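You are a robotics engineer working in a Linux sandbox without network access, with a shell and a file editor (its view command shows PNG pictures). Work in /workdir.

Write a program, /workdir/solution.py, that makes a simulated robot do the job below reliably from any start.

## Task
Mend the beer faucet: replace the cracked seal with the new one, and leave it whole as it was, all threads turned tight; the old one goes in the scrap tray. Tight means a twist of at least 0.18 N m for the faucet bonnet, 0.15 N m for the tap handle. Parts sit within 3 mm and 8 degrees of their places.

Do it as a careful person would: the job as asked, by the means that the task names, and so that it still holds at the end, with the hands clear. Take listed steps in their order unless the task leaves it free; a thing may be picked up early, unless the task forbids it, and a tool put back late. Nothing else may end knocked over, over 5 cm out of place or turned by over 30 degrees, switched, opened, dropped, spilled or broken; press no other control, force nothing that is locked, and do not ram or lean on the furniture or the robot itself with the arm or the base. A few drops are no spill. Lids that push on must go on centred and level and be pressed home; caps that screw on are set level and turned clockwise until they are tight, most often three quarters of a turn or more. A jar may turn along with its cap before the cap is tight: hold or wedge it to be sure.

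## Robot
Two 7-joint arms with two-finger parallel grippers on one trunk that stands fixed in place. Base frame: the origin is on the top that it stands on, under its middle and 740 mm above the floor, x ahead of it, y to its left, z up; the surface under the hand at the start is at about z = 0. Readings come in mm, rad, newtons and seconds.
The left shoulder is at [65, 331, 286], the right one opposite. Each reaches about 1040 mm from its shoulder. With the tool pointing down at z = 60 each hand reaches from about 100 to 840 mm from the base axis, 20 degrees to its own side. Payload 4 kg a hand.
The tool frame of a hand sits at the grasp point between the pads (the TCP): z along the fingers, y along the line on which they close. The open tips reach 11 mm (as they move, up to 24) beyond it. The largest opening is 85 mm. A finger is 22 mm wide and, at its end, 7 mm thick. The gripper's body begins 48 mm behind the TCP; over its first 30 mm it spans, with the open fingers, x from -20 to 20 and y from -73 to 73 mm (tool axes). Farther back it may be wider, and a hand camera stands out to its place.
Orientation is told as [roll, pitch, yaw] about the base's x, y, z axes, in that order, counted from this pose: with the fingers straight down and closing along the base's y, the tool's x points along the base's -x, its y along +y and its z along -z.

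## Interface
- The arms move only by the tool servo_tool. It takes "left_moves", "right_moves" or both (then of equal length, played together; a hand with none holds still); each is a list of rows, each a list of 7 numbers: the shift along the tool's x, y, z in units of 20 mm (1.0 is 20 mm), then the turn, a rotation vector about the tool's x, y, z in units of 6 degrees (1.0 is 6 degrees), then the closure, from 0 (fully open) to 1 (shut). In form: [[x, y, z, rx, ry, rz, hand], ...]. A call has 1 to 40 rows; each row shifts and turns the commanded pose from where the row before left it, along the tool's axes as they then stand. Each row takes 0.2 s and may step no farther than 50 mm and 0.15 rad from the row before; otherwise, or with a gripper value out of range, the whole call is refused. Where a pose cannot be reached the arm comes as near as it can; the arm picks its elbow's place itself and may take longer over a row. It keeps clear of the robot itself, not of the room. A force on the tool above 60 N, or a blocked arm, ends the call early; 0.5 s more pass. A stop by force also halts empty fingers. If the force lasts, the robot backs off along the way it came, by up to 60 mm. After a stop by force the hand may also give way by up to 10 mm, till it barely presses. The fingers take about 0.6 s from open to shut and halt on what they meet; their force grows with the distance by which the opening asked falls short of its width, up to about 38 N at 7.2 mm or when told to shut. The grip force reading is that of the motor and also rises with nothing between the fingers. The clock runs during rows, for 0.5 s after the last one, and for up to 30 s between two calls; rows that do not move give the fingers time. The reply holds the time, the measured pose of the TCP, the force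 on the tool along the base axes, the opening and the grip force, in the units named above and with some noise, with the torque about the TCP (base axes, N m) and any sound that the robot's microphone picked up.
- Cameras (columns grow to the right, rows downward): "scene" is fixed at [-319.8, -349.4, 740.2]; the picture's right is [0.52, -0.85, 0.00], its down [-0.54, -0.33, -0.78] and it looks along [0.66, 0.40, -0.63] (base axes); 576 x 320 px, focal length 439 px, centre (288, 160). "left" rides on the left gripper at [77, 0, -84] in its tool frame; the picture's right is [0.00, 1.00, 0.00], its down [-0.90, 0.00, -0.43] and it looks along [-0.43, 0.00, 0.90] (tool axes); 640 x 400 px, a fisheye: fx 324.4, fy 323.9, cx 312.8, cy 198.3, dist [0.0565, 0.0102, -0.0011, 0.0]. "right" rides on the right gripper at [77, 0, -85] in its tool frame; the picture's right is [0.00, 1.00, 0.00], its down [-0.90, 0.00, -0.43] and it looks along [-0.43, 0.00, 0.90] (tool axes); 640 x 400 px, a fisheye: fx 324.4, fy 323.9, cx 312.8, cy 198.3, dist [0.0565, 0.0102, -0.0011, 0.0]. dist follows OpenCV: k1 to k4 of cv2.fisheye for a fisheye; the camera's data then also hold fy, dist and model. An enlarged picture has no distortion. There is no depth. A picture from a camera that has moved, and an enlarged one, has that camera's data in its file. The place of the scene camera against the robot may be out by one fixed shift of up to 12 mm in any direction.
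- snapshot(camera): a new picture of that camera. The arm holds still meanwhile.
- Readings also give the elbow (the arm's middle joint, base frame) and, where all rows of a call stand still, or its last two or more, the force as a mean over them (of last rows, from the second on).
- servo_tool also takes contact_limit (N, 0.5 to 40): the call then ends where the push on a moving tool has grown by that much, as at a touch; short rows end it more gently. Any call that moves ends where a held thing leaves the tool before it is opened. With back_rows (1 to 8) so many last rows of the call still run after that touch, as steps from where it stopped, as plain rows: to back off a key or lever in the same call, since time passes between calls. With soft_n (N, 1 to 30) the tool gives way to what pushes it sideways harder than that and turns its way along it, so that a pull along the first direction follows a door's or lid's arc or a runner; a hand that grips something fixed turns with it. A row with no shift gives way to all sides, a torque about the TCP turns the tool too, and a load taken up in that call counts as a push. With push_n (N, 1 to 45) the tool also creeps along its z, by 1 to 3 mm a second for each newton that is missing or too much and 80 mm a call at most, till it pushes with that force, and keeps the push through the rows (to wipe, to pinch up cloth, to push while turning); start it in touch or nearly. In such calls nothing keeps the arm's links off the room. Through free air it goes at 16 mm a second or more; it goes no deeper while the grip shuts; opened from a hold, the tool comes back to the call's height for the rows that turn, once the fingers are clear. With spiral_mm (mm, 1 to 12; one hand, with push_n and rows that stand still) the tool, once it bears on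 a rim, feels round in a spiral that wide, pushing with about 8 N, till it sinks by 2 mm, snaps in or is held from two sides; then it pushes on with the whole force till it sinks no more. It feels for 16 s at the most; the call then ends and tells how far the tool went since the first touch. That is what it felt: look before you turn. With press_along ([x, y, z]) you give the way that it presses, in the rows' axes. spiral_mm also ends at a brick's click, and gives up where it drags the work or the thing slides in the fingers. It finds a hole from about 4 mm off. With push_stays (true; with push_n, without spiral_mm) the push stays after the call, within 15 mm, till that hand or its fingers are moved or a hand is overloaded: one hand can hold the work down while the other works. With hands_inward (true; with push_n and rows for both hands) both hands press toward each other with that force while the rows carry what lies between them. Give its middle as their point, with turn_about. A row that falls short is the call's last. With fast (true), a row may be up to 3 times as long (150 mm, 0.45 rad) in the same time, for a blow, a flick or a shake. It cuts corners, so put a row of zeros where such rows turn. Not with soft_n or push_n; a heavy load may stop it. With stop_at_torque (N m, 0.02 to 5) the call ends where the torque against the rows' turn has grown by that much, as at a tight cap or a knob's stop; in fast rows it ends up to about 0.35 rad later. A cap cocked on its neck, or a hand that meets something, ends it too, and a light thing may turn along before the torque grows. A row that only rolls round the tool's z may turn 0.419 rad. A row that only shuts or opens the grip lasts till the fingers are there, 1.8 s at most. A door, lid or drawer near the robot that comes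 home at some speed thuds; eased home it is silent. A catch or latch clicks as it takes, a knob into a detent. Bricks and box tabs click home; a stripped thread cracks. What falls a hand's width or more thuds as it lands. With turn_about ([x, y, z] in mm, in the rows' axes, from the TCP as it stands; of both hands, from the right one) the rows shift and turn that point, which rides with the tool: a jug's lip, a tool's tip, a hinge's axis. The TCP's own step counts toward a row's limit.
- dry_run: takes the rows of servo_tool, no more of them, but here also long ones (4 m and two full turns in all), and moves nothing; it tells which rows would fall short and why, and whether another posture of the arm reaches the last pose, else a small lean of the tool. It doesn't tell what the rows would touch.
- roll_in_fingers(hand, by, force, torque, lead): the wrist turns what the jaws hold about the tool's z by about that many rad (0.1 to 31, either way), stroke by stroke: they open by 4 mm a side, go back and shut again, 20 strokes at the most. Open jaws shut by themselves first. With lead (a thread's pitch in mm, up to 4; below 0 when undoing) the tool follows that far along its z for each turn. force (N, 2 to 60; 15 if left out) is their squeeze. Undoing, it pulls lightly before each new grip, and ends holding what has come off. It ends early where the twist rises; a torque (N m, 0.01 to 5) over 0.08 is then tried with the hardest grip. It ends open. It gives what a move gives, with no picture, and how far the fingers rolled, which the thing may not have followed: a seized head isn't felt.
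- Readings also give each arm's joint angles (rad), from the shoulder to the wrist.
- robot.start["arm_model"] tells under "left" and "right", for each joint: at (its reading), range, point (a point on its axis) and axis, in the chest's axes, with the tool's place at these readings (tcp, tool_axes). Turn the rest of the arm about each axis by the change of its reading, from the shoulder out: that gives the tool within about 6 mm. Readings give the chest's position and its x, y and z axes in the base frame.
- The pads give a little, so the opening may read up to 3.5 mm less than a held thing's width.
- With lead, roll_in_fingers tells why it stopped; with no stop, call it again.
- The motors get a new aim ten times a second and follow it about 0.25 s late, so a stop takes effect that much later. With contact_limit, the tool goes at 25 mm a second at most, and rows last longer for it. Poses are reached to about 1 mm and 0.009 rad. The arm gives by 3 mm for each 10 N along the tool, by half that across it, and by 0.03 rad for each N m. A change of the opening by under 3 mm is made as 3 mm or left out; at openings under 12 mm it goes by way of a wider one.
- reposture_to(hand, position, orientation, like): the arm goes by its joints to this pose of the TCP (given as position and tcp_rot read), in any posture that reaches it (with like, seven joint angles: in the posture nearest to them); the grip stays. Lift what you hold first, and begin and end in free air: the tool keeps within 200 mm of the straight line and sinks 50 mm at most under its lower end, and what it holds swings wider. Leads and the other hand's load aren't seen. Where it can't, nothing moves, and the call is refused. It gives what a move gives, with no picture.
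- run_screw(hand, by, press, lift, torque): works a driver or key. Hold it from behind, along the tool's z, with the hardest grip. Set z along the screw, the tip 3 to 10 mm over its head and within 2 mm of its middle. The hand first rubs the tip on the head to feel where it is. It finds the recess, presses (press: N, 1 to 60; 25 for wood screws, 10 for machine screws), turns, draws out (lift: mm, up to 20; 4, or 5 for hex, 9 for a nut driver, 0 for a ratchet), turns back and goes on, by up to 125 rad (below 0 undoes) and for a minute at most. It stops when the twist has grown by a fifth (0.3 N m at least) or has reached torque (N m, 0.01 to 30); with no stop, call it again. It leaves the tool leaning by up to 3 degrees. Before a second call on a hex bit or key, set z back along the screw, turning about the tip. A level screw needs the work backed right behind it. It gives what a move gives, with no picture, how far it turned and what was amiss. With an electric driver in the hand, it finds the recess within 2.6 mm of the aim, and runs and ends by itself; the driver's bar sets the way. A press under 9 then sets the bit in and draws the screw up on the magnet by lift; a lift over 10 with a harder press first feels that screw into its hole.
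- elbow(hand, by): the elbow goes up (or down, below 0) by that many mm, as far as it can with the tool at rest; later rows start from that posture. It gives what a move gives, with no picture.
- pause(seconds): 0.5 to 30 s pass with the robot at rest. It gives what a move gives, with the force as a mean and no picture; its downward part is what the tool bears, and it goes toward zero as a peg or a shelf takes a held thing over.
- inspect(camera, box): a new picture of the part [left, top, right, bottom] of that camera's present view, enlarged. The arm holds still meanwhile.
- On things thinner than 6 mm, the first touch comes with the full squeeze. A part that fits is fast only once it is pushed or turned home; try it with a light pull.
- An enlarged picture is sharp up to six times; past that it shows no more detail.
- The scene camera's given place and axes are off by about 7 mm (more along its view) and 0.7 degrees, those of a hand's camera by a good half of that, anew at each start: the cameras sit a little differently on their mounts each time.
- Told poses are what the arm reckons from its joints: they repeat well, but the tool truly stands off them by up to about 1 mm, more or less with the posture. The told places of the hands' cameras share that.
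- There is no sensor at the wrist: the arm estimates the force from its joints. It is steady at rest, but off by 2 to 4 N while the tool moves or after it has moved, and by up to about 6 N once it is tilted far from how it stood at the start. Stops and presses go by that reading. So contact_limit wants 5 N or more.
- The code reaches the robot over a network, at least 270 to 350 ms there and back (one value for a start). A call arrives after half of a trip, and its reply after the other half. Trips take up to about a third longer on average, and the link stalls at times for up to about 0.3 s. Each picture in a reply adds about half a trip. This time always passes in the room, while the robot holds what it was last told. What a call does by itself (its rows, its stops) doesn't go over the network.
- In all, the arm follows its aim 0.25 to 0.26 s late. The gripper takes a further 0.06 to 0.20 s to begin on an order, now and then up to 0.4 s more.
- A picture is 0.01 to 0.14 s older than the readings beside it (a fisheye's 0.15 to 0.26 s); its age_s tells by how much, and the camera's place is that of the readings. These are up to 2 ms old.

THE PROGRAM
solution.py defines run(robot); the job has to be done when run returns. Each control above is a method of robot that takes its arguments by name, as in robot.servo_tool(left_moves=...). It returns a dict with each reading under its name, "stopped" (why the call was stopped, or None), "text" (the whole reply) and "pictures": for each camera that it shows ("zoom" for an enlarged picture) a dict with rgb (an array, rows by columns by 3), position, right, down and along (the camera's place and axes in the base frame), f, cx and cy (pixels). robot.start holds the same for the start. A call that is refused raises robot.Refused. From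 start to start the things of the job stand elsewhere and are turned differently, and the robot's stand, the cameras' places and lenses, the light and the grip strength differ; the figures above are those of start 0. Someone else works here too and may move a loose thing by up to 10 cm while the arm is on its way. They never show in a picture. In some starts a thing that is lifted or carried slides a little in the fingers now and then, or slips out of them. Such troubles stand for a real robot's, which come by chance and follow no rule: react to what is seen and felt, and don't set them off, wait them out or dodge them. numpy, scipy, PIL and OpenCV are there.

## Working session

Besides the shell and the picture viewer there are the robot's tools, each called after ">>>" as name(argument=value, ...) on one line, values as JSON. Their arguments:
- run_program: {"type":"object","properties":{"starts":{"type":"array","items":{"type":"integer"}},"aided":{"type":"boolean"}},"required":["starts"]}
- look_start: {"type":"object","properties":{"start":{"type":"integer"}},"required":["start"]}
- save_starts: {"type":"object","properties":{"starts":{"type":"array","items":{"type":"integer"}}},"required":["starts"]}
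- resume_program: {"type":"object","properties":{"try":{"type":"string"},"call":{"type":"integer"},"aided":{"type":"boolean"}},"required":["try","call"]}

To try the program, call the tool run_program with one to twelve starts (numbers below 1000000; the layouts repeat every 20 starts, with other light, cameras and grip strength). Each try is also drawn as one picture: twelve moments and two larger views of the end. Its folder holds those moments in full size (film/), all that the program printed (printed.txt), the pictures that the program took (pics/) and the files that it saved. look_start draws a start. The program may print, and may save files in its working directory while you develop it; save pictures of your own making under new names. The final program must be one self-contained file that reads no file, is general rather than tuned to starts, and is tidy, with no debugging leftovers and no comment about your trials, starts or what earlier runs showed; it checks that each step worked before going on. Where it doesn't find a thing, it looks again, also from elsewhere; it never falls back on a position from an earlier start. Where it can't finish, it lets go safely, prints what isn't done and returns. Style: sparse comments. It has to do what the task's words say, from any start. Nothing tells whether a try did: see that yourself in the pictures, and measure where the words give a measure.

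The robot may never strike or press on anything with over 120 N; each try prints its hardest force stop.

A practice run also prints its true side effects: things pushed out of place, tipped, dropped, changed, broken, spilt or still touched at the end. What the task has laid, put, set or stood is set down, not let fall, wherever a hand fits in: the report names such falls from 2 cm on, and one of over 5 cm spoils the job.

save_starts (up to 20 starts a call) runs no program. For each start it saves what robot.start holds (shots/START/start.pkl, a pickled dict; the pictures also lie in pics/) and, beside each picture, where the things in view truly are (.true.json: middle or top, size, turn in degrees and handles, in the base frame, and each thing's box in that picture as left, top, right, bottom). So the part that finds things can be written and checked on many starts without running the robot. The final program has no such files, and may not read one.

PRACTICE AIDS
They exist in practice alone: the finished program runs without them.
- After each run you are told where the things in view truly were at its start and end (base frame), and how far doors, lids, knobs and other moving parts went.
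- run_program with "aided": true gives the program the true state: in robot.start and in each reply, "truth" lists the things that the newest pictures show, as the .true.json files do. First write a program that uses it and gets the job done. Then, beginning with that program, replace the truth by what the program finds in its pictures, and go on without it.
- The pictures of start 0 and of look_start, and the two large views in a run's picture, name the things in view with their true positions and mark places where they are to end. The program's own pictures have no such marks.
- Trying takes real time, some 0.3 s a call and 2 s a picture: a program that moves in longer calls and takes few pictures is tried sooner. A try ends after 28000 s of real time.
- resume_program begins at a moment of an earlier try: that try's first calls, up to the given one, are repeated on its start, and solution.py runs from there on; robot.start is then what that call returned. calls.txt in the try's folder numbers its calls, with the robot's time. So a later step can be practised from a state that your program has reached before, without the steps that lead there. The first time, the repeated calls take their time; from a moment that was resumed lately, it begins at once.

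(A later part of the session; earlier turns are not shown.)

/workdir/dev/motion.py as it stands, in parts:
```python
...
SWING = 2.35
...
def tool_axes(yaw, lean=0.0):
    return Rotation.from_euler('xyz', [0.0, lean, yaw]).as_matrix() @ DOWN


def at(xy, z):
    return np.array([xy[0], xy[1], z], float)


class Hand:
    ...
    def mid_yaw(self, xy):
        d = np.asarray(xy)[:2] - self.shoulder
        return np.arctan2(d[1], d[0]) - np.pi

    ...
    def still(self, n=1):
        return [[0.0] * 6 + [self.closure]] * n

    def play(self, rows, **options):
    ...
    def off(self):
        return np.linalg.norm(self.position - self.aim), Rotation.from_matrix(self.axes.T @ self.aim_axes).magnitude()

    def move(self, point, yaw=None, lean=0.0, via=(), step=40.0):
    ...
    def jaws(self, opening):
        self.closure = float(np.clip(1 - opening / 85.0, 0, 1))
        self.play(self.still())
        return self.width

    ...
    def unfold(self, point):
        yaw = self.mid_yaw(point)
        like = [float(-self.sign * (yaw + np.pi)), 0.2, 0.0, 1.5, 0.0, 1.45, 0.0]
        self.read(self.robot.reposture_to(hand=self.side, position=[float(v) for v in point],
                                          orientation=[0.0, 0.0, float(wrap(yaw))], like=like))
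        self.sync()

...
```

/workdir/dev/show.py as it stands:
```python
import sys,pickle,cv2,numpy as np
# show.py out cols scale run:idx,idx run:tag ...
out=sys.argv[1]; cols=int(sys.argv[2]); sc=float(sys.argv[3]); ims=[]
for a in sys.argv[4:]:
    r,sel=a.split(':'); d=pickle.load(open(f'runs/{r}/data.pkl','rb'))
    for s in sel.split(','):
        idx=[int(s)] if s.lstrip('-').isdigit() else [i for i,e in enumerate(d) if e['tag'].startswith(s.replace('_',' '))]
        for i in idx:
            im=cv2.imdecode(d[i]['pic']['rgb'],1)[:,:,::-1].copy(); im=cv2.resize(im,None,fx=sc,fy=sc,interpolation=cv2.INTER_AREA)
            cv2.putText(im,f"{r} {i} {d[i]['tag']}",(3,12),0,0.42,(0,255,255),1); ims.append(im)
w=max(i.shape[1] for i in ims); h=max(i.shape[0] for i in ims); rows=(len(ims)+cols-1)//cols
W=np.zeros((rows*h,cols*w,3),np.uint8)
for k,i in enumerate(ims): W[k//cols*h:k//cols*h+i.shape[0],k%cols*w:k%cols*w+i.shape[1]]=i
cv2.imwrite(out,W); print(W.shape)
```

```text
 [173.1  -9.8 115.9] w 19.2 part [173.0, -9.0, 96.0] 138.0 0 inhand [ 0.7 -0.4 19.9] ['stopped in row 11 (right hand): the force on the tool changed by as much as was asked; the commanded']
 466.0 done     ferrule tcp [172.6 -10.3 149.6] w 34.8 part [173.0, -9.0, 96.0] 138.0 0 inhand [ 1.5  0.1 53.6] 
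 468.0 known    handle  tcp [172.7 -10.3 149.9] w 50.8 part [313.0, 30.0, 34.0] -72.0 0 inhand [ 84.8 119.  115.7] 
 471.3 above    handle  tcp [313.3  30.  116.8] w 50.8 part [313.0, 30.0, 34.0] -72.0 0 inhand [-0.1 -0.5 82.8] 
 474.3 at       handle  tcp [313.2  29.7  56.6] w 50.8 part [313.0, 30.0, 34.0] -72.0 0 inhand [ 0.2 -0.4 22.6] 
 476.9 grip     handle  tcp [313.2  29.7  56.7] w 26.5 part [313.0, 30.0, 34.0] -72.0 0 inhand [ 0.2 -0.4 22.7] 
 479.7 over     handle  tcp [172.8 -10.1 182.9] w 26.5 part [173.0, -10.0, 160.0] -67.0 0 inhand [ 0.   0.2 22.9] 
 479.7 seen     handle  tcp [172.8 -10.1 182.9] w 26.5 part [173.0, -10.0, 160.0] -67.0 0 inhand [ 0.   0.2 22.9] 
 483.5 down     handle  tcp [173.2  -9.8 163.7] w 26.5 part [173.0, -10.0, 141.0] -67.0 0 inhand [-0.2 -0.1 22.7] ['stopped in row 5 (right hand): the force on the tool changed by as much as was asked; the commanded ']
 494.2 turn     handle  tcp [172.6  -9.5 162.6] w 26.5 part [173.0, -10.0, 140.0] 24.0 0 inhand [ 0.7 -0.1 22.6] 
 503.6 turn     handle  tcp [173.   -9.7 161.5] w 25.9 part [173.0, -10.0, 139.0] 115.0 0 inhand [ 0.4  0.2 22.5] 
 519.1 test     handle  tcp [173.2 -10.  161.4] w 38.9 part [173.0, -10.0, 139.0] 69.0 0 inhand [-0.1 -0.1 22.4] ['fingers rolled: 0.803', 'strokes: 1']
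 530.4 turn     handle  tcp [172.9 -10.  160.6] w 25.9 part [173.0, -10.0, 138.0] 160.0 0 inhand [ 0.1  0.  22.6] 
 539.9 turn     handle  tcp [173.   -9.5 158.9] w 25.9 part [173.0, -10.0, 137.0] -109.0 0 inhand [ 0.5  0.3 21.9] 
 549.3 turn     handle  tcp [173.1  -9.8 157.8] w 25.9 part [173.0, -10.0, 136.0] -19.0 0 inhand [ 0.2  0.2 21.8] 
 558.5 turn     handle  tcp [172.4  -8.7 157.6] w 27.5 part [173.0, -10.0, 136.0] -100.0 0 inhand [ 1.5  0.2 21.6] 
 568.5 turn     handle  tcp [172.5  -9.2 156.5] w 27.3 part [173.0, -10.0, 136.0] -101.0 0 inhand [ 0.9  0.  20.5] 
 589.6 test     handle  tcp [173.4  -9.6 155.4] w 39.7 part [173.0, -10.0, 136.0] -101.0 0 inhand [-0.5 -0.2 19.4] ['fingers rolled: 0.0', 'strokes: 2', 'stopped: the twist at the wrist rose to the torque asked for']
 600.2 done     handle  tcp [173.   -9.6 200.2] w 39.7 part [173.0, -10.0, 136.0] -101.0 0 inhand [-0.5  0.1 64.2]

start 13: the program ran to its end; ended at 583 s after 231 calls; force stops 0; side effects: none; picture: runs/014_start13/film.png
truly, at the start (base frame, mm): new seal middle [209.0, -57.0, 5.0], turned 42.0 degrees; brass ferrule middle [340.0, 77.0, 96.0], turned 180.0 degrees; faucet bonnet middle [340.0, 77.0, 77.0], turned 180.0 degrees; tap handle middle [340.0, 77.0, 136.0], turned -180.0 degrees; scrap top [464.0, -17.0, 4.0], turned -178.0 degrees; faucet leaflet middle [380.0, -199.0, 133.0], turned 179.0 degrees; scrap tray middle [464.0, -17.0, 11.0], turned -178.0 degrees; long brown tile middle [655.0, -28.0, 6.0], turned -180.0 degrees
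truly, at the end (base frame, mm): brass ferrule middle [340.0, 78.0, 96.0], turned 51.0 degrees; faucet bonnet middle [340.0, 77.0, 77.0], turned 162.0 degrees; tap handle middle [340.0, 77.0, 136.0], turned -176.0 degrees; cracked seal middle [464.0, -18.0, 9.0], turned -179.0 degrees; scrap top [464.0, -17.0, 4.0], turned -178.0 degrees; scrap tray middle [464.0, -17.0, 11.0], turned -178.0 degrees; peg block middle [150.0, 30.0, 12.0], turned -180.0 degrees; faucet leaflet middle [380.0, -199.0, 133.0], turned 179.0 degrees; short white tile middle [625.0, 105.0, 6.0], turned -90.0 degrees; wiring chart middle [370.0, -506.0, 133.0], turned 0.0 degrees; long brown tile middle [655.0, -28.0, 6.0], turned -180.0 degrees; short black tile middle [670.0, 30.0, 6.0], turned -180.0 degrees; small teal tile middle [684.0, 110.0, 6.0], turned -180.0 degrees
-1.2  0.1 19.9] ['stopped in row 11 (left hand): the force on the tool changed by as much as was asked; the commanded ']
 445.4 done     ferrule tcp [339.7  76.9 150.1] w 34.8 part [340.0, 78.0, 96.0] 52.0 0 inhand [-0.6 -0.9 54.1] 
 447.3 known    handle  tcp [339.8  76.9 150.1] w 50.7 part [500.0, 107.0, 34.0] -127.0 0 inhand [  98.6 -129.3  116.7] 
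 450.7 above    handle  tcp [500.2 107.3 116.6] w 50.7 part [500.0, 107.0, 34.0] -127.0 0 inhand [-0.4  0.2 82.6] 
 453.7 at       handle  tcp [500.3 107.   56.8] w 50.7 part [500.0, 107.0, 34.0] -127.0 0 inhand [-0.3  0.1 22.8] 
 455.8 grip     handle  tcp [500.4 106.8  57.1] w 27.6 part [500.0, 107.0, 34.0] -127.0 0 inhand [-0.4 -0.  23.1] 
 458.8 over     handle  tcp [339.8  77.5 183.3] w 27.6 part [340.0, 78.0, 160.0] -142.0 1 inhand [-0.2 -0.4 23.3] 
 458.8 seen     handle  tcp [339.8  77.5 183.3] w 27.6 part [340.0, 78.0, 160.0] -142.0 1 inhand [-0.2 -0.4 23.3] 
 463.0 down     handle  tcp [340.4  76.9 164.2] w 27.6 part [340.0, 77.0, 141.0] -142.0 0 inhand [-0.4  0.3 23.2] ['stopped in row 6 (left hand): the force on the tool changed by as much as was asked; the commanded p']
 474.0 turn     handle  tcp [340.4  77.1 163.6] w 27.6 part [340.0, 77.0, 140.0] -51.0 0 inhand [ 0.5 -0.  23.6] 
 483.4 turn     handle  tcp [340.4  77.1 162.2] w 27.2 part [340.0, 77.0, 139.0] 41.0 0 inhand [ 0.5 -0.  23.2] 
 498.8 test     handle  tcp [340.2  76.6 161.8] w 39.1 part [340.0, 77.0, 139.0] -5.0 0 inhand [-0.4  0.1 22.8] ['fingers rolled: 0.803', 'strokes: 1']
 510.3 turn     handle  tcp [339.9  77.  161.1] w 27.2 part [340.0, 77.0, 138.0] 87.0 0 inhand [ 0.   0.1 23.1] 
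 519.6 turn     handle  tcp [340.8  77.  160.2] w 26.8 part [340.0, 77.0, 137.0] 178.0 0 inhand [ 0.9  0.1 23.2] 
 528.9 turn     handle  tcp [340.5  77.1 158.6] w 26.4 part [340.0, 77.0, 136.0] -89.0 0 inhand [ 0.7 -0.  22.6] 
 538.3 turn     handle  tcp [341.   77.  158.4] w 26.4 part [340.0, 77.0, 136.0] -175.0 0 inhand [ 1.   0.2 22.4] 
 548.8 turn     handle  tcp [341.4  77.1 157.7] w 26.0 part [340.0, 77.0, 136.0] -176.0 0 inhand [ 1.4  0.1 21.7] 
   resync [-0.2        -0.1        -1.99982486] 0.003610824968798718
 571.9 test     handle  tcp [339.8  77.3 157.3] w 38.8 part [340.0, 77.0, 136.0] -176.0 0 inhand [ 0.3  0.2 21.3] ['fingers rolled: 0.017', 'strokes: 2', 'stopped: the twist at the wrist rose to the torque asked for']
 582.5 done     handle  tcp [339.4  77.9 200.2] w 38.8 part [340.0, 77.0, 136.0] -176.0 0 inhand [ 1.3  0.1 64.2]

start 15: the program ran to its end; ended at 172 s after 64 calls; force stops 0; side effects: none; picture: runs/014_start15/film.png
truly, at the start (base frame, mm): new seal middle [335.0, 227.0, 5.0], turned -66.0 degrees; brass ferrule middle [340.0, 77.0, 96.0], turned 180.0 degrees; faucet bonnet middle [340.0, 77.0, 77.0], turned 180.0 degrees; tap handle middle [340.0, 77.0, 136.0], turned -180.0 degrees; scrap top [470.0, -14.0, 4.0], turned -165.0 degrees; faucet leaflet middle [369.0, -230.0, 133.0], turned 168.0 degrees; scrap tray middle [470.0, -14.0, 11.0], turned -165.0 degrees
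truly, at the end (base frame, mm): new seal middle [335.0, 227.0, 5.0], turned -66.0 degrees; brass ferrule middle [340.0, 77.0, 100.0], turned 51.0 degrees; faucet bonnet middle [340.0, 77.0, 81.0], turned 51.0 degrees; tap handle middle [273.0, 264.0, 13.0], turned 101.0 degrees; scrap top [470.0, -14.0, 4.0], turned -165.0 degrees; peg block middle [150.0, 30.0, 12.0], turned -180.0 degrees; faucet leaflet middle [369.0, -230.0, 133.0], turned 168.0 degrees; scrap tray middle [470.0, -14.0, 11.0], turned -165.0 degrees
  77.  163. ] w 28.1 part [340.0, 77.0, 139.0] -96.0 0 inhand [-1.3 -0.4 24. ] 
 101.9 undo     handle  tcp [338.6  76.9 164.5] w 28.1 part [340.0, 77.0, 140.0] 174.0 0 inhand [-1.3 -0.2 24.5] 
 112.7 undo     handle  tcp [338.8  76.9 166. ] w 28.5 part [340.0, 77.0, 141.0] 83.0 0 inhand [-1.1 -0.2 25. ] 
 114.5 pull     handle  tcp [338.7  76.9 166. ] w 28.5 part [340.0, 77.0, 141.0] 83.0 0 inhand [-1.3 -0.2 25. ] ['stopped in row 5 (right hand): the force on the tool changed by as much as was asked; the commanded ']
   resync [-1.3        -0.1         2.34982851] 0.01096144780983683
   resync [-1.2        -0.1         2.34982851] 0.005400201195024699
   resync [-1.2         0.          2.24982851] 0.005896876712756912
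 129.6 undo     handle  tcp [341.4  77.7 160.8] w 28.1 part [341.0, 77.0, 142.0] -7.0 2 inhand [ 0.4 -0.7 18.8] 
 131.4 pull     handle  tcp [344.3  76.8 167.7] w 28.1 part [344.0, 76.0, 149.0] -8.0 3 inhand [ 0.4 -0.6 18.7] 
   resync [ 4.5         0.8        -0.33502173] 0.012214732509610393
   resync [ 2.2        -0.1        -0.23502173] 0.004999996799954976
 145.6 undo     handle  tcp [337.5  76.  162. ] w 0.0 part [273.0, 264.0, 13.0] 101.0 89 inhand [ 28.6 196.5 149.3] 
 147.4 pull     handle  tcp [337.5  76.4 170.3] w 0.0 part [273.0, 264.0, 13.0] 101.0 89 inhand [ 29.5 196.2 157.2] 
   resync [-2.6        -0.4        -5.51130112] 0.011224653237548595
 159.9 undo     handle  tcp [340.5  76.4 168.5] w 0.0 part [273.0, 264.0, 13.0] 101.0 89 inhand [ 33.1 195.9 156.4] 
 161.7 off      handle  tcp [340.1  76.7 176.6] w 0.0 part [273.0, 264.0, 13.0] 101.0 89 inhand [ 33.8 195.5 164.3] 
 163.0 lifted   handle  tcp [339.8  76.4 182. ] w 0.0 part [273.0, 264.0, 13.0] 101.0 89 inhand [ 33.3 195.7 169.7] 
 167.5 carried  handle  tcp [239.6 -23.7  87. ] w 0.0 part [273.0, 264.0, 13.0] 101.0 89 inhand [284.6  54.2  73.8] 
 167.5 seen     handle  tcp [239.6 -23.7  87. ] w 0.0 part [273.0, 264.0, 13.0] 101.0 89 inhand [284.6  54.2  73.8] 
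TROUBLE dropped
 171.8 lost     handle  tcp [240.4 -23.8 259.4] w 85.0 part [273.0, 264.0, 13.0] 101.0 89 inhand [283.6  54.2 247.4] 
 171.8 lost     ferrule tcp [240.4 -23.8 259.4] w 85.0 part [340.0, 77.0, 100.0] 51.0 0 inhand [ 92.5 107.1 159.6] 
 171.8 lost     bonnet  tcp [240.4 -23.8 259.4] w 85.0 part [340.0, 77.0, 81.0] 51.0 0 inhand [ 92.5 107.1 178.6] 
lost ring not seen
lost old not seen
 171.8 lost     new     tcp [240.4 -23.8 259.4] w 85.0 part [335.0, 227.0, 5.0] -66.0 0 inhand [242.1 113.3 255.1]

start 17: the program ran to its end; ended at 576 s after 227 calls; force stops 0; side effects: none; picture: runs/014_start17/film.png
truly, at the start (base frame, mm): new seal middle [147.0, -78.0, 5.0], turned 73.0 degrees; brass ferrule middle [173.0, -10.0, 96.0], turned -90.0 degrees; faucet bonnet middle [173.0, -10.0, 77.0], turned -90.0 degrees; tap handle middle [173.0, -10.0, 136.0], turned -90.0 degrees; scrap top [131.0, 117.0, 4.0], turned -96.0 degrees; faucet leaflet middle [482.0, -30.0, 133.0], turned -88.0 degrees; long brown tile middle [278.0, 305.0, 6.0], turned -90.0 degrees; short black tile middle [220.0, 320.0, 6.0], turned -90.0 degrees; peg block middle [220.0, -200.0, 12.0], turned -90.0 degrees; square black tile middle [255.0, 405.0, 6.0], turned -90.0 degrees
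truly, at the end (base frame, mm): new seal middle [173.0, -10.0, 73.0], turned -46.0 degrees; brass ferrule middle [173.0, -10.0, 96.0], turned 138.0 degrees; faucet bonnet middle [173.0, -10.0, 77.0], turned -114.0 degrees; tap handle middle [173.0, -10.0, 136.0], turned -99.0 degrees; cracked seal middle [131.0, 117.0, 9.0], turned -78.0 degrees; scrap top [130.0, 117.0, 4.0], turned -96.0 degrees; scrap tray middle [130.0, 117.0, 11.0], turned -96.0 degrees; peg block middle [220.0, -200.0, 12.0], turned -90.0 degrees; faucet leaflet middle [482.0, -30.0, 133.0], turned -88.0 degrees; short white tile middle [145.0, 275.0, 6.0], turned 0.0 degrees; long brown tile middle [278.0, 305.0, 6.0], turned -90.0 degrees; short black tile middle [220.0, 320.0, 6.0], turned -90.0 degrees; small teal tile middle [140.0, 334.0, 6.0], turned -90.0 degrees; mosaic sample middle [399.0, 590.0, 77.0], turned -90.0 degrees
cp [172.9 -10.7 115.2] w 19.2 part [173.0, -10.0, 96.0] 138.0 0 inhand [ 0.7 -0.1 19.2] ['stopped in row 11 (right hand): the force on the tool changed by as much as was asked; the commanded']
 439.9 done     ferrule tcp [172.5 -10.  150.7] w 35.5 part [173.0, -10.0, 96.0] 138.0 0 inhand [ 0.3  0.6 54.7] 
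 441.7 known    handle  tcp [172.6 -10.3 149.9] w 50.4 part [312.0, 30.0, 34.0] -81.0 0 inhand [ 84.7 118.  115.7] 
 445.0 above    handle  tcp [311.9  29.6 117.1] w 50.7 part [312.0, 30.0, 34.0] -81.0 0 inhand [ 0.4  0.  83.1] 
 448.2 at       handle  tcp [312.4  29.7  57.3] w 50.7 part [312.0, 30.0, 34.0] -81.0 0 inhand [ 0.  -0.5 23.3] 
 450.7 grip     handle  tcp [312.5  29.8  57.6] w 26.4 part [312.0, 30.0, 34.0] -81.0 0 inhand [-0.1 -0.5 23.6] 
 453.7 over     handle  tcp [172.5 -10.  182.4] w 26.4 part [172.0, -10.0, 159.0] -65.0 0 inhand [-0.2 -0.5 23.4] 
 453.7 seen     handle  tcp [172.5 -10.  182.4] w 26.4 part [172.0, -10.0, 159.0] -65.0 0 inhand [-0.2 -0.5 23.4] 
 457.4 down     handle  tcp [172.9 -10.2 164.1] w 26.4 part [173.0, -10.0, 141.0] -65.0 0 inhand [ 0.2 -0.  23.1] ['stopped in row 5 (right hand): the force on the tool changed by as much as was asked; the commanded ']
 468.1 turn     handle  tcp [172.6  -8.8 164.2] w 26.0 part [173.0, -10.0, 140.0] 26.0 0 inhand [ 1.4  0.3 24.2] 
 477.6 turn     handle  tcp [172.9  -9.3 162.1] w 26.0 part [173.0, -10.0, 139.0] 116.0 0 inhand [ 0.9  0.3 23.1] 
 493.5 test     handle  tcp [172.9 -10.3 162.2] w 38.8 part [173.0, -10.0, 139.0] 70.0 0 inhand [ 0.2 -0.3 23.2] ['fingers rolled: 0.803', 'strokes: 1']
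 505.0 turn     handle  tcp [173.   -9.4 161.3] w 26.0 part [173.0, -10.0, 138.0] 161.0 0 inhand [ 0.7  0.3 23.3] 
 514.2 turn     handle  tcp [173.   -9.5 160. ] w 26.0 part [173.0, -10.0, 137.0] -109.0 0 inhand [ 0.6  0.3 23. ] 
 523.5 turn     handle  tcp [173.1  -9.6 159.1] w 26.4 part [173.0, -10.0, 136.0] -18.0 0 inhand [ 0.4  0.4 23.1] 
 532.7 turn     handle  tcp [172.8  -9.4 158.3] w 27.6 part [173.0, -10.0, 136.0] -98.0 0 inhand [ 0.7  0.2 22.3] 
 542.5 turn     handle  tcp [172.9  -9.6 157.4] w 27.6 part [173.0, -10.0, 136.0] -99.0 0 inhand [ 0.5  0.2 21.4] 
 564.3 test     handle  tcp [173.4  -9.2 155.5] w 40.9 part [173.0, -10.0, 136.0] -99.0 0 inhand [-0.8 -0.1 19.5] ['fingers rolled: 0.0', 'strokes: 2', 'stopped: the twist at the wrist rose to the torque asked for']
 575.4 done     handle  tcp [173.1  -9.9 200. ] w 37.6 part [173.0, -10.0, 136.0] -99.0 0 inhand [ 0.  -0.1 64. ]
```

```bash
cd /workdir && cat > /tmp/an.py <<'E'
import re,sys,glob,numpy as np
for f in sorted(glob.glob('runs/01[34]_start*/printed.txt')):
    last={}
    for l in open(f):
        m=re.match(r'\s*([\d.]+) (\S+(?: go)?)\s+(\S+)\s+tcp \[(.*?)\] w (\S+) part \[(.*?)\] (\S+) (\S+) inhand \[(.*?)\](.*)',l)
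        if not m:
            if 'MOVED' in l or 'STOPPED' in l: print(f[5:16],l.strip()[:200])
            continue
        t,tag,k=m.group(1,2,3); ih=np.array(m.group(9).split(),float); tilt=int(m.group(8))
        if tag in('lifted','carried','over','tray','down','seen') and k in last:
            if np.abs(ih-last[k][0]).max()>1.7 or abs(tilt-last[k][1])>2: print(f[5:16],t,last[k][2],'->',tag,k,last[k][0],ih,tilt,m.group(5))
        if tag=='SPIRAL': print(f[5:16],t,tag,k,m.group(4),m.group(6),m.group(10)[:60])
        if tag in('grip','off','lifted','carried','over','tray','down','seen'): last[k]=(ih,tilt,tag)
E
python3 /tmp/an.py; sed -n 1,12p runs/014_start15/printed.txt | cut -c1-150; grep -n "down     ferrule" -A1 -B2 runs/014_start{4,11}/printed.txt | cut -c1-180
```

```text
013_start3/ 218.3 seen -> down ring [ 0.5  0.1 20.3] [ 0.3 -0.7 20.5] 0 17.2
014_start10 259.9 SPIRAL new 223.4  40.3  94.5 223.0, 39.0, 74.0  ['the right tool went since the first touch: [-0.2, 0.6, -3
014_start10 443.4 grip -> over handle [-0.2 -0.3 23. ] [-0.4  0.4 28.3] 1 26.4
014_start10 464.1 SPIRAL handle 222.9  39.9 169.2 223.0, 40.0, 141.0  ['the right tool went since the first touch: [0.1, 0.0, -0.
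014_start11 425.1 SPIRAL ferrule 223.   38.5 115.3 223.0, 39.0, 96.0  ['the right tool went since the first touch: [0.1, -1.9, -0
014_start12 266.1 SPIRAL new 171.8 -11.1  93.9 172.0, -10.0, 74.0  ['the right tool went since the first touch: [-1.4, -1.5, -
014_start12 MOVED ring [114. 100.] [151.  82.   5.]
014_start12 MOVED ring [151.  82.] [198.  60.   4.]
014_start12 309.6 SPIRAL ring 173.4 -11.3 106.7 174.0, -11.0, 82.0  ['the right tool went since the first touch: [0.5, -2.0, 0.
014_start12 340.7 SPIRAL bonnet 173.1  -9.8  97.1 173.0, -10.0, 81.0  ['the right tool went since the first touch: [-0.1, -0.1, -
014_start13 274.0 SPIRAL new 339.   77.5  94.7 339.0, 77.0, 74.0  ['the left tool went since the first touch: [-1.4, 1.6, -33
014_start15 163.0 off -> lifted handle [ 33.8 195.5 164.3] [ 33.3 195.7 169.7] 89 0.0
014_start15 167.5 lifted -> carried handle [ 33.3 195.7 169.7] [284.6  54.2  73.8] 89 0.0
014_start17 268.0 SPIRAL new 173.2 -11.4  97.9 173.0, -10.0, 74.0  ['the right tool went since the first touch: [-0.4, -1.7, -
014_start2/ 279.9 SPIRAL new 340.1  75.1  98.  340.0, 76.0, 74.0  ['the right tool went since the first touch: [-0.5, -2.0, 0
014_start4/ 309.8 seen -> down ring [-0.2  0.1 22.1] [ 0.3 -0.5 21.3] 4 17.1
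014_start4/ 314.6 SPIRAL ring  223.4 -159.3  104.2 224.0, -160.0, 83.0  ['the left tool went since the first touch: [-0.1, 1.5, -23
014_start4/ 475.3 SPIRAL ferrule  221.5 -159.3  115.7 222.0, -160.0, 96.0  ['the left tool went since the first touch: [-1.4, 1.0, 0.1
014_start7/ 277.5 SPIRAL new 338.2  77.3  93.9 339.0, 77.0, 74.0  ['the left tool went since the first touch: [-1.6, 0.8, 0.1
014_start8/ 196.1 seen -> down bonnet [ 0.  -0.5 15.9] [ 0.8 -0.6 17.8] 0 28.8
014_start8/ MOVE STOPPED stopped in row 10 (left hand): the held thing left the tool; the commanded pose is now the measured one [153.9 -24.9 199.1] [173. -10.] 151.5
014_start8/ 260.7 grip -> over new [-0.3 -0.6 20.3] [ 19.6  38.9 193.5] 4 0.0
014_start9/ 264.9 SPIRAL new 223.2  38.8  94.4 223.0, 39.0, 74.0  ['the right tool went since the first touch: [-0.2, -2.0, -
main right 494.0131577195085 293.65626163935275
spots [array([250., 157.]), array([420., 167.]), array([470., 107.]), array([240., -23.])]
  69.6 undo     handle  tcp [338.6  76.8 161.1] w 27.7 part [340.0, 77.0, 137.0] 89.0 0 inhand [-1.3 -0.1 24.1] 
  80.4 undo     handle  tcp [338.9  77.1 162.3] w 28.1 part [340.0, 77.0, 138.0] -4.0 0 inhand [-0.9 -0.4 24.3] 
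  91.1 undo     handle  tcp [338.6  77.  163. ] w 28.1 part [340.0, 77.0, 139.0] -96.0 0 inhand [-1.3 -0.4 24. ] 
 101.9 undo     handle  tcp [338.6  76.9 164.5] w 28.1 part [340.0, 77.0, 140.0] 174.0 0 inhand [-1.3 -0.2 24.5] 
 112.7 undo     handle  tcp [338.8  76.9 166. ] w 28.5 part [340.0, 77.0, 141.0] 83.0 0 inhand [-1.1 -0.2 25. ] 
 114.5 pull     handle  tcp [338.7  76.9 166. ] w 28.5 part [340.0, 77.0, 141.0] 83.0 0 inhand [-1.3 -0.2 25. ] ['stopped in row 5 (right hand): the f
   resync [-1.3        -0.1         2.34982851] 0.01096144780983683
   resync [-1.2        -0.1         2.34982851] 0.005400201195024699
   resync [-1.2         0.          2.24982851] 0.005896876712756912
 129.6 undo     handle  tcp [341.4  77.7 160.8] w 28.1 part [341.0, 77.0, 142.0] -7.0 2 inhand [ 0.4 -0.7 18.8] 
runs/014_start4/printed.txt-21- 172.1 carried  ferrule tcp [ 363.1 -119.    55.4] w 20.5 part [363.0, -119.0, 36.0] -90.0 0 inhand [-0.  -0.1 19.4] 
runs/014_start4/printed.txt-22- 172.1 seen     ferrule tcp [ 363.1 -119.    55.4] w 20.5 part [363.0, -119.0, 36.0] -90.0 0 inhand [-0.  -0.1 19.4] 
runs/014_start4/printed.txt:23: 176.5 down     ferrule tcp [ 363.5 -120.    25.5] w 19.2 part [364.0, -120.0, 6.0] -98.0 1 inhand [ 0.3  0.4 19.5] ['stopped in row 8 (left hand): t
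runs/014_start4/printed.txt-24- 179.3 let go   ferrule tcp [ 362.7 -120.1   86.6] w 37.5 part [364.0, -120.0, 6.0] -98.0 0 inhand [ 0.9  1.1 80.6] 
--
runs/014_start4/printed.txt-78- 461.3 over     ferrule tcp [ 223.1 -160.4  151.8] w 19.2 part [223.0, -161.0, 132.0] 131.0 0 inhand [ 0.5  0.3 19.8] 
runs/014_start4/printed.txt-79- 461.3 seen     ferrule tcp [ 223.1 -160.4  151.8] w 19.2 part [223.0, -161.0, 132.0] 131.0 0 inhand [ 0.5  0.3 19.8] 
runs/014_start4/printed.txt:80: 465.8 down     ferrule tcp [ 223.4 -160.   127.8] w 19.2 part [224.0, -161.0, 108.0] 131.0 0 inhand [ 1.1 -0.2 19.8] ['stopped in row 9 (left hand):
runs/014_start4/printed.txt-81- 475.3 SPIRAL   ferrule tcp [ 221.5 -159.3  115.7] w 19.2 part [222.0, -160.0, 96.0] 131.0 1 inhand [ 0.5 -0.1 19.7] ['the left tool went since the f
--
runs/014_start11/printed.txt-18- 147.4 carried  ferrule tcp [322.8 -60.4  55.8] w 19.8 part [323.0, -61.0, 36.0] 138.0 0 inhand [-0.5  0.4 19.8] 
runs/014_start11/printed.txt-19- 147.4 seen     ferrule tcp [322.8 -60.4  55.8] w 19.8 part [323.0, -61.0, 36.0] 138.0 0 inhand [-0.5  0.4 19.8] 
runs/014_start11/printed.txt:20: 151.3 down     ferrule tcp [322.8 -59.4  25.7] w 19.8 part [323.0, -60.0, 6.0] 138.0 0 inhand [-0.5  0.4 19.7] ['stopped in row 7 (right hand): the
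runs/014_start11/printed.txt-21- 153.9 let go   ferrule tcp [322.8 -60.   86.2] w 36.9 part [323.0, -60.0, 6.0] 138.0 0 inhand [-0.1  0.  80.2] 
--
runs/014_start11/printed.txt-74- 412.9 over     ferrule tcp [222.3  39.2 151.7] w 19.8 part [223.0, 40.0, 132.0] 135.0 0 inhand [ 0.9  0.3 19.7] 
runs/014_start11/printed.txt-75- 412.9 seen     ferrule tcp [222.3  39.2 151.7] w 19.8 part [223.0, 40.0, 132.0] 135.0 0 inhand [ 0.9  0.3 19.7] 
runs/014_start11/printed.txt:76: 417.0 down     ferrule tcp [223.4  40.  127.9] w 19.8 part [224.0, 40.0, 108.0] 135.0 0 inhand [ 0.1  0.5 19.9] ['stopped in row 8 (right hand): th
runs/014_start11/printed.txt-77- 425.1 SPIRAL   ferrule tcp [223.   38.5 115.3] w 19.8 part [223.0, 39.0, 96.0] 134.0 1 inhand [ 0.1 -0.1 19.3] ['the right tool went since the firs
```

```bash
cd /workdir && for s in 2 17 12 9 7 4; do grep -B3 SPIRAL runs/014_start$s/printed.txt | grep -v -E "ferrule|seen|^--" | sed -E 's/stopped in row ([0-9]+) \((left|right) hand\): /r\1 /; s/the (left|right) tool went since the first touch//; s/ +/ /g' | cut -c1-150; echo; done; sed -n 1,400p runs/014_start15/calls.txt | sed -n 38,46p | cut -c1-330
```

```text
 264.2 over new tcp [340. 77.5 151.4] w 16.9 part [340.0, 78.0, 127.0] -12.0 1 inhand [ 0.5 -0.2 24.4] 
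 270.7 down new tcp [340.9 77.2 98.2] w 16.9 part [341.0, 78.0, 74.0] -12.0 0 inhand [ 0.8 -0.2 24.2] ['r18 the force on the tool changed by as much a
 279.9 SPIRAL new tcp [340.1 75.1 98. ] w 16.9 part [340.0, 76.0, 74.0] -12.0 1 inhand [ 0.3 -0.3 24. ] [': [-0.5, -2.0, 0.1]', 'r3 it sank and bears 

 257.2 over new tcp [172.5 -10.9 151. ] w 17.7 part [173.0, -10.0, 126.0] -50.0 1 inhand [ 1. 0.1 25. ] 
 261.0 down new tcp [173.7 -10.1 131.4] w 17.7 part [174.0, -9.0, 107.0] -50.0 1 inhand [ 1.1 -0.1 24.4] ['r6 the force on the tool changed by as much
 268.0 SPIRAL new tcp [173.2 -11.4 97.9] w 17.3 part [173.0, -10.0, 74.0] -46.0 1 inhand [ 1.4 -0.3 23.9] [': [-0.4, -1.7, -33.5]', 'r3 it sank and be

 254.0 over new tcp [173.3 -10.2 151.3] w 16.7 part [174.0, -10.0, 131.0] -42.0 1 inhand [ 0.5 0.6 20.3] 
 258.4 down new tcp [173.1 -9.8 127.3] w 16.7 part [173.0, -9.0, 107.0] -42.0 1 inhand [ 0.8 -0.4 20.3] ['r8 the force on the tool changed by as much 
 266.1 SPIRAL new tcp [171.8 -11.1 93.9] w 16.7 part [172.0, -10.0, 74.0] -42.0 0 inhand [ 1. -0.4 19.9] [': [-1.4, -1.5, -33.4]', 'r3 it sank and bea
 296.2 over ring tcp [172.4 -10.2 150.9] w 17.3 part [173.0, -10.0, 127.0] 47.0 0 inhand [ 0.4 0.5 23.9] 
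 302.2 down ring tcp [173.3 -9.5 106.4] w 17.3 part [173.0, -9.0, 82.0] 47.0 0 inhand [ 0.4 -0.5 24.4] ['r15 the force on the tool changed by as much 
 309.6 SPIRAL ring tcp [173.4 -11.3 106.7] w 17.3 part [174.0, -11.0, 82.0] 47.0 1 inhand [ 0.1 0.6 24.7] [': [0.5, -2.0, 0.1]', 'r3 it sank and bears
 327.2 over bonnet tcp [173.1 -10.1 154.9] w 29.2 part [173.0, -9.0, 139.0] -87.0 0 inhand [ 1. -0.4 15.9] 
 333.0 down bonnet tcp [173.4 -10.2 108.5] w 29.2 part [174.0, -10.0, 93.0] -87.0 0 inhand [ 0.4 0.5 15.5] ['r15 the force on the tool changed by as m
 340.7 SPIRAL bonnet tcp [173.1 -9.8 97.1] w 28.9 part [173.0, -10.0, 81.0] -93.0 0 inhand [-0.4 -0.1 16.1] [': [-0.1, -0.1, -0.2]', 'r3 it sank and b

 254.2 over new tcp [222.6 40.2 151.1] w 17.6 part [222.0, 41.0, 130.0] 139.0 0 inhand [ 0.5 -0.8 21.1] 
 258.6 down new tcp [223.4 40.3 127.7] w 17.6 part [223.0, 41.0, 107.0] 139.0 1 inhand [ 0.5 -0.6 20.7] ['r8 the force on the tool changed by as much 
 264.9 SPIRAL new tcp [223.2 38.8 94.4] w 17.2 part [223.0, 39.0, 74.0] 137.0 1 inhand [ 0. -0.2 20.4] [': [-0.2, -2.0, -33.2]', 'r3 it sank and bears

 263.4 over new tcp [340.2 77.2 150.8] w 17.2 part [340.0, 77.0, 130.0] -152.0 0 inhand [-0. 0.3 20.8] 
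 267.7 down new tcp [340.2 76.6 127.2] w 17.2 part [341.0, 76.0, 107.0] -152.0 0 inhand [ 1. -0.1 20.2] ['r8 the force on the tool changed by as much 
 277.5 SPIRAL new tcp [338.2 77.3 93.9] w 17.2 part [339.0, 77.0, 74.0] -152.0 1 inhand [ 0.4 -0.2 19.9] [': [-1.6, 0.8, 0.1]', 'r3 it sank and bears 

 305.2 over ring tcp [ 223.2 -160.1 152.1] w 17.7 part [223.0, -160.0, 130.0] -100.0 0 inhand [-0.2 0.1 22.1] 
 309.8 down ring tcp [ 223.5 -160.8 127.3] w 17.1 part [224.0, -161.0, 106.0] -97.0 4 inhand [ 0.3 -0.5 21.3] ['r9 the force on the tool changed by as
 314.6 SPIRAL ring tcp [ 223.4 -159.3 104.2] w 17.1 part [224.0, -160.0, 83.0] -97.0 4 inhand [ 0.6 -0.4 21.2] [': [-0.1, 1.5, -23.5]', 'r3 it sank an

38 107.8 s servo_tool
39 112.7 s servo_tool
40 114.5 s servo_tool
41 115.7 s servo_tool
42 116.9 s servo_tool
43 118.2 s servo_tool
44 124.1 s servo_tool
45 129.6 s servo_tool
46 131.4 s servo_tool
```

```bash
cd /workdir && for s in 2 17 12; do grep -E -B1 "(at|grip) +(new|ring) " runs/014_start$s/printed.txt | grep -v -E "^--" | sed -E 's/stopped in row ([0-9]+) \((left|right) hand\): /r\1 /; s/ +/ /g' | cut -c1-150; echo; done; grep -c resync runs/014_*/printed.txt
```

```text
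 195.4 let go bonnet tcp [380.6 187.3 89.5] w 46.1 part [380.0, 189.0, 13.0] -171.0 0 inhand [ 1.3 -1.6 76.5] 
 203.2 grip ring tcp [340. 77.2 103.3] w 18.0 part [340.0, 77.0, 82.0] 179.0 1 inhand [-0.2 0.2 21.3] 
 resync [ 1.9 -1. 1.5] 0.004127951429963024
 255.2 at new tcp [404.9 66. 27. ] w 42.5 part [403.0, 67.0, 5.0] 86.0 0 inhand [ 2.2 0.1 22. ] 
 257.8 grip new tcp [403.3 66. 29.3] w 16.9 part [403.0, 66.0, 5.0] 85.0 0 inhand [ 0.3 -0.2 24.3] 
 288.8 above ring tcp [299.7 188. 84.9] w 42.1 part [300.0, 188.0, 4.0] -171.0 0 inhand [-0. -0.1 80.9] 
 291.8 at ring tcp [299.8 188.3 25.1] w 42.1 part [300.0, 188.0, 4.0] -171.0 0 inhand [-0.2 0.2 21.1] 
 293.9 grip ring tcp [300.3 188. 25.6] w 18.0 part [300.0, 188.0, 4.0] -172.0 0 inhand [-0.1 -0.3 21.6] 

 192.7 let go bonnet tcp [272.8 90.6 88.9] w 46.0 part [273.0, 91.0, 13.0] -98.0 0 inhand [ 0.6 -0.2 75.9] 
 200.7 grip ring tcp [172.2 -10.2 102.6] w 17.3 part [172.0, -10.0, 82.0] -89.0 0 inhand [ 0.1 -0.3 20.6] 
 246.4 above new tcp [147. -77.9 84.8] w 42.4 part [147.0, -78.0, 5.0] 73.0 0 inhand [-0.3 0.2 79.8] 
 249.4 at new tcp [147.3 -77.7 27.1] w 42.4 part [147.0, -78.0, 5.0] 73.0 0 inhand [ 0.3 -0.2 22.1] 
 251.4 grip new tcp [146.7 -75.6 29.1] w 17.7 part [146.0, -75.0, 5.0] 77.0 0 inhand [ 0.5 0.5 24.1] 
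 276.6 above ring tcp [ 273.3 -108.9 85.4] w 42.4 part [273.0, -109.0, 4.0] -91.0 0 inhand [-0.2 -0.2 81.4] 
 279.7 at ring tcp [ 273.2 -109.2 24.8] w 42.4 part [273.0, -109.0, 4.0] -91.0 0 inhand [ 0.1 -0.3 20.8] 
 282.2 grip ring tcp [ 273.5 -109.2 25. ] w 17.3 part [273.0, -109.0, 4.0] -90.0 0 inhand [-0. -0.5 21. ] 

 193.2 let go bonnet tcp [ 272.5 -109.6 88.7] w 46.4 part [273.0, -109.0, 13.0] -89.0 0 inhand [ 0.6 0.4 75.7] 
 201.5 grip ring tcp [172.9 -9.9 103.1] w 17.3 part [173.0, -10.0, 82.0] -90.0 0 inhand [-0.1 0.1 21.1] 
 245.6 above new tcp [176.4 65.8 85. ] w 42.4 part [177.0, 66.0, 5.0] -51.0 0 inhand [ 0.8 0. 80. ] 
 248.5 at new tcp [177.3 65.9 25.6] w 42.4 part [177.0, 66.0, 5.0] -51.0 0 inhand [-0.1 -0.4 20.6] 
 251.1 grip new tcp [177.1 65.6 25.1] w 16.7 part [178.0, 66.0, 5.0] -50.0 0 inhand [ 0.7 0.6 20.1] 
 285.4 above ring tcp [197.8 59.9 85.2] w 42.4 part [198.0, 60.0, 4.0] -85.0 0 inhand [ 0.4 -0.2 81.2] 
 288.4 at ring tcp [198.1 59.8 27.1] w 42.9 part [198.0, 60.0, 4.0] -85.0 0 inhand [-0.2 -0.1 23.1] 
 290.5 grip ring tcp [198. 60.5 28.4] w 17.3 part [198.0, 60.0, 4.0] -79.0 0 inhand [ 0.4 0.3 24.4] 

runs/014_start10/printed.txt:1
runs/014_start11/printed.txt:0
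runs/014_start12/printed.txt:0
runs/014_start13/printed.txt:2
runs/014_start15/printed.txt:6
runs/014_start17/printed.txt:0
runs/014_start2/printed.txt:4
runs/014_start4/printed.txt:3
runs/014_start6/printed.txt:1
runs/014_start7/printed.txt:1
runs/014_start8/printed.txt:3
runs/014_start9/printed.txt:0
```

```bash
cd /workdir
cat > dev/exp_shape.py <<'E'
import pickle
def run(robot):
    L,R=Hand(robot,'left'),Hand(robot,'right'); D=[]
    for H in (L,R): H.move(at(H.aim,450))
    L.unfold([300,490,450]); R.unfold([320,-60,420])
    c=robot.start['pictures']['scene']; C=np.array(c['position'])
    def keep(tag,r,key,H): 
        pic=r['pictures'][key]; D.append(dict(tag=tag,side=H.side,pic={k:(v if k!='rgb' else cv2.imencode('.png',v)[1]) for k,v in pic.items()},p=H.position.copy(),R=H.axes.copy(),w=H.width,truth={t['name']:t for t in r.get('truth',[])}))
    def goto(H,p,A):
        rv=Rotation.from_matrix(H.aim_axes.T@A).as_rotvec(); n=int(max(np.linalg.norm(rv)/0.14,np.linalg.norm(p-H.aim)/40))+1
        rows=[]; ax=H.aim_axes.copy()
        for i in range(n):
            rows.append([*(ax.T@(p-H.aim)/n/20),*(np.degrees(rv)/n/6),H.closure]); ax=ax@Rotation.from_rotvec(rv/n).as_matrix()
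        H.play([[float(v) for v in r] for r in rows]+H.still())
    P=np.array([200.,-90,270]); ray=P+[0,0,50]-C; ray/=np.linalg.norm(ray)
    z=np.array([0,0,-1.]); z-=ray*(z@ray); z/=np.linalg.norm(z)
    for name,x in (('side',np.cross(z,ray)),('front',ray)):
        goto(R,P,np.c_[x,np.cross(z,x),z]); print(name,R.off())
        for o in ((85,) if name=='side' else (85,54,42,30,18,0)):
            R.jaws(o); R.play(R.still())
            m=R.position-70*z-C; u=c['cx']+c['f']*(m@c['right'])/(m@c['along']); v=c['cy']+c['f']*(m@c['down'])/(m@c['along'])
            h=95 if name=='side' else 70
            keep(name+' %d'%o,robot.inspect(camera='scene',box=[int(u-h),int(max(0,v-h)),int(u+h),int(v+h)]),'zoom',R)
    R.jaws(85); R.unfold([320,-60,420])
    F=np.array([223,40,60.])
    for a in (-SWING,-SWING/2,0,SWING/2,SWING):
        yaw=R.mid_yaw(F)+a; A=tool_axes(yaw); p=F+A[:,0]*50+[0,0,140]
        R.move(p,yaw); keep('faucet',robot.inspect(camera='right',box=[180,20,450,290]),'zoom',R)
    pickle.dump(D,open('data.pkl','wb'))
E
cat dev/motion.py dev/exp_shape.py > solution.py
```

```text
(no output)
```

>>> run_program(starts=[0], aided=true)

```text
start 0: the program ran to its end; ended at 68 s after 39 calls; force stops 0; side effects: none; picture: runs/015_start0/film.png
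truly, at the start (base frame, mm): new seal middle [149.0, -122.0, 5.0], turned 135.0 degrees; brass ferrule middle [223.0, 40.0, 96.0], turned -90.0 degrees; faucet bonnet middle [223.0, 40.0, 77.0], turned -90.0 degrees; tap handle middle [223.0, 40.0, 136.0], turned -90.0 degrees; scrap top [294.0, 171.0, 4.0], turned -88.0 degrees; peg block middle [270.0, -150.0, 12.0], turned -90.0 degrees; faucet leaflet middle [518.0, 111.0, 133.0], turned -99.0 degrees; scrap tray middle [294.0, 171.0, 11.0], turned -88.0 degrees; long brown tile middle [328.0, 355.0, 6.0], turned -90.0 degrees; short white tile middle [195.0, 325.0, 6.0], turned 0.0 degrees; short black tile middle [270.0, 370.0, 6.0], turned -90.0 degrees; small teal tile middle [190.0, 384.0, 6.0], turned -90.0 degrees
truly, at the end (base frame, mm): new seal middle [149.0, -122.0, 5.0], turned 135.0 degrees; brass ferrule middle [223.0, 40.0, 96.0], turned -90.0 degrees; faucet bonnet middle [223.0, 40.0, 77.0], turned -90.0 degrees; tap handle middle [223.0, 40.0, 136.0], turned -90.0 degrees; scrap top [294.0, 171.0, 4.0], turned -88.0 degrees; scrap tray middle [294.0, 171.0, 11.0], turned -88.0 degrees; peg block middle [270.0, -150.0, 12.0], turned -90.0 degrees; short white tile middle [195.0, 325.0, 6.0], turned 0.0 degrees; faucet leaflet middle [518.0, 111.0, 133.0], turned -99.0 degrees; short black tile middle [270.0, 370.0, 6.0], turned -90.0 degrees; small teal tile middle [190.0, 384.0, 6.0], turned -90.0 degrees; long brown tile middle [328.0, 355.0, 6.0], turned -90.0 degrees; mosaic sample middle [449.0, 640.0, 77.0], turned -90.0 degrees; square black tile middle [305.0, 455.0, 6.0], turned -90.0 degrees
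side (np.float64(0.9643650760993556), 0.0007053384867182121)
front (np.float64(0.8602325267044616), 0.003984284162051199)
```

```bash
cd /workdir && cat > /tmp/rect.py <<'E'
import pickle,cv2,numpy as np
D=pickle.load(open('runs/015_start0/data.pkl','rb'))
def proj(pic,P):
    d=P-pic['position']; z=d@pic['along']; return np.stack([pic['cx']+pic['f']*(d@pic['right'])/z,pic['cy']+pic['f']*(d@pic['down'])/z],-1)
ims=[]
for e in D[:7]:
    im=cv2.imdecode(e['pic']['rgb'],1)[:,:,::-1]; s=2.0
    side=e['tag'].startswith('side')
    us=np.arange(-80,150,1/s) if side else np.arange(-90,90,1/s); zs=np.arange(-260,50,1/s)
    U,Z=np.meshgrid(us,zs); P=e['p']+U[...,None]*e['R'][:,0 if side else 1]+Z[...,None]*e['R'][:,2]
    m=proj(e['pic'],P).astype(np.float32); r=cv2.remap(im,m[...,0],m[...,1],cv2.INTER_LINEAR)
    r=np.clip(255*(r/255.)**0.6,0,255).astype(np.uint8); g=r.copy()
    for u in range(-80,150,20):
        if us[0]<=u<us[-1]: x=int((u-us[0])*s); cv2.line(g,(x,0),(x,g.shape[0]),(0,0,255) if u==0 else (0,255,255),1); cv2.putText(r,str(u),(x-8,r.shape[0]-5),0,0.35,(0,0,0))
    for z in range(-260,50,20): y=int((z-zs[0])*s); cv2.line(g,(0,y),(g.shape[1],y),(0,0,255) if z==0 else (0,255,255),1); cv2.putText(r,str(z),(2,y),0,0.35,(0,0,255))
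    r=cv2.addWeighted(r,.75,g,.25,0); cv2.putText(r,e['tag'],(60,14),0,0.5,(0,0,255)); ims.append(r)
cv2.imwrite('/tmp/v/a.png',np.hstack([ims[0],ims[1],ims[3],ims[4],ims[5]]))
E
python3 /tmp/rect.py; python3 dev/show.py /tmp/v/b.png 3 0.8 015_start0:faucet
```

```text
(1024, 1536, 3)
```

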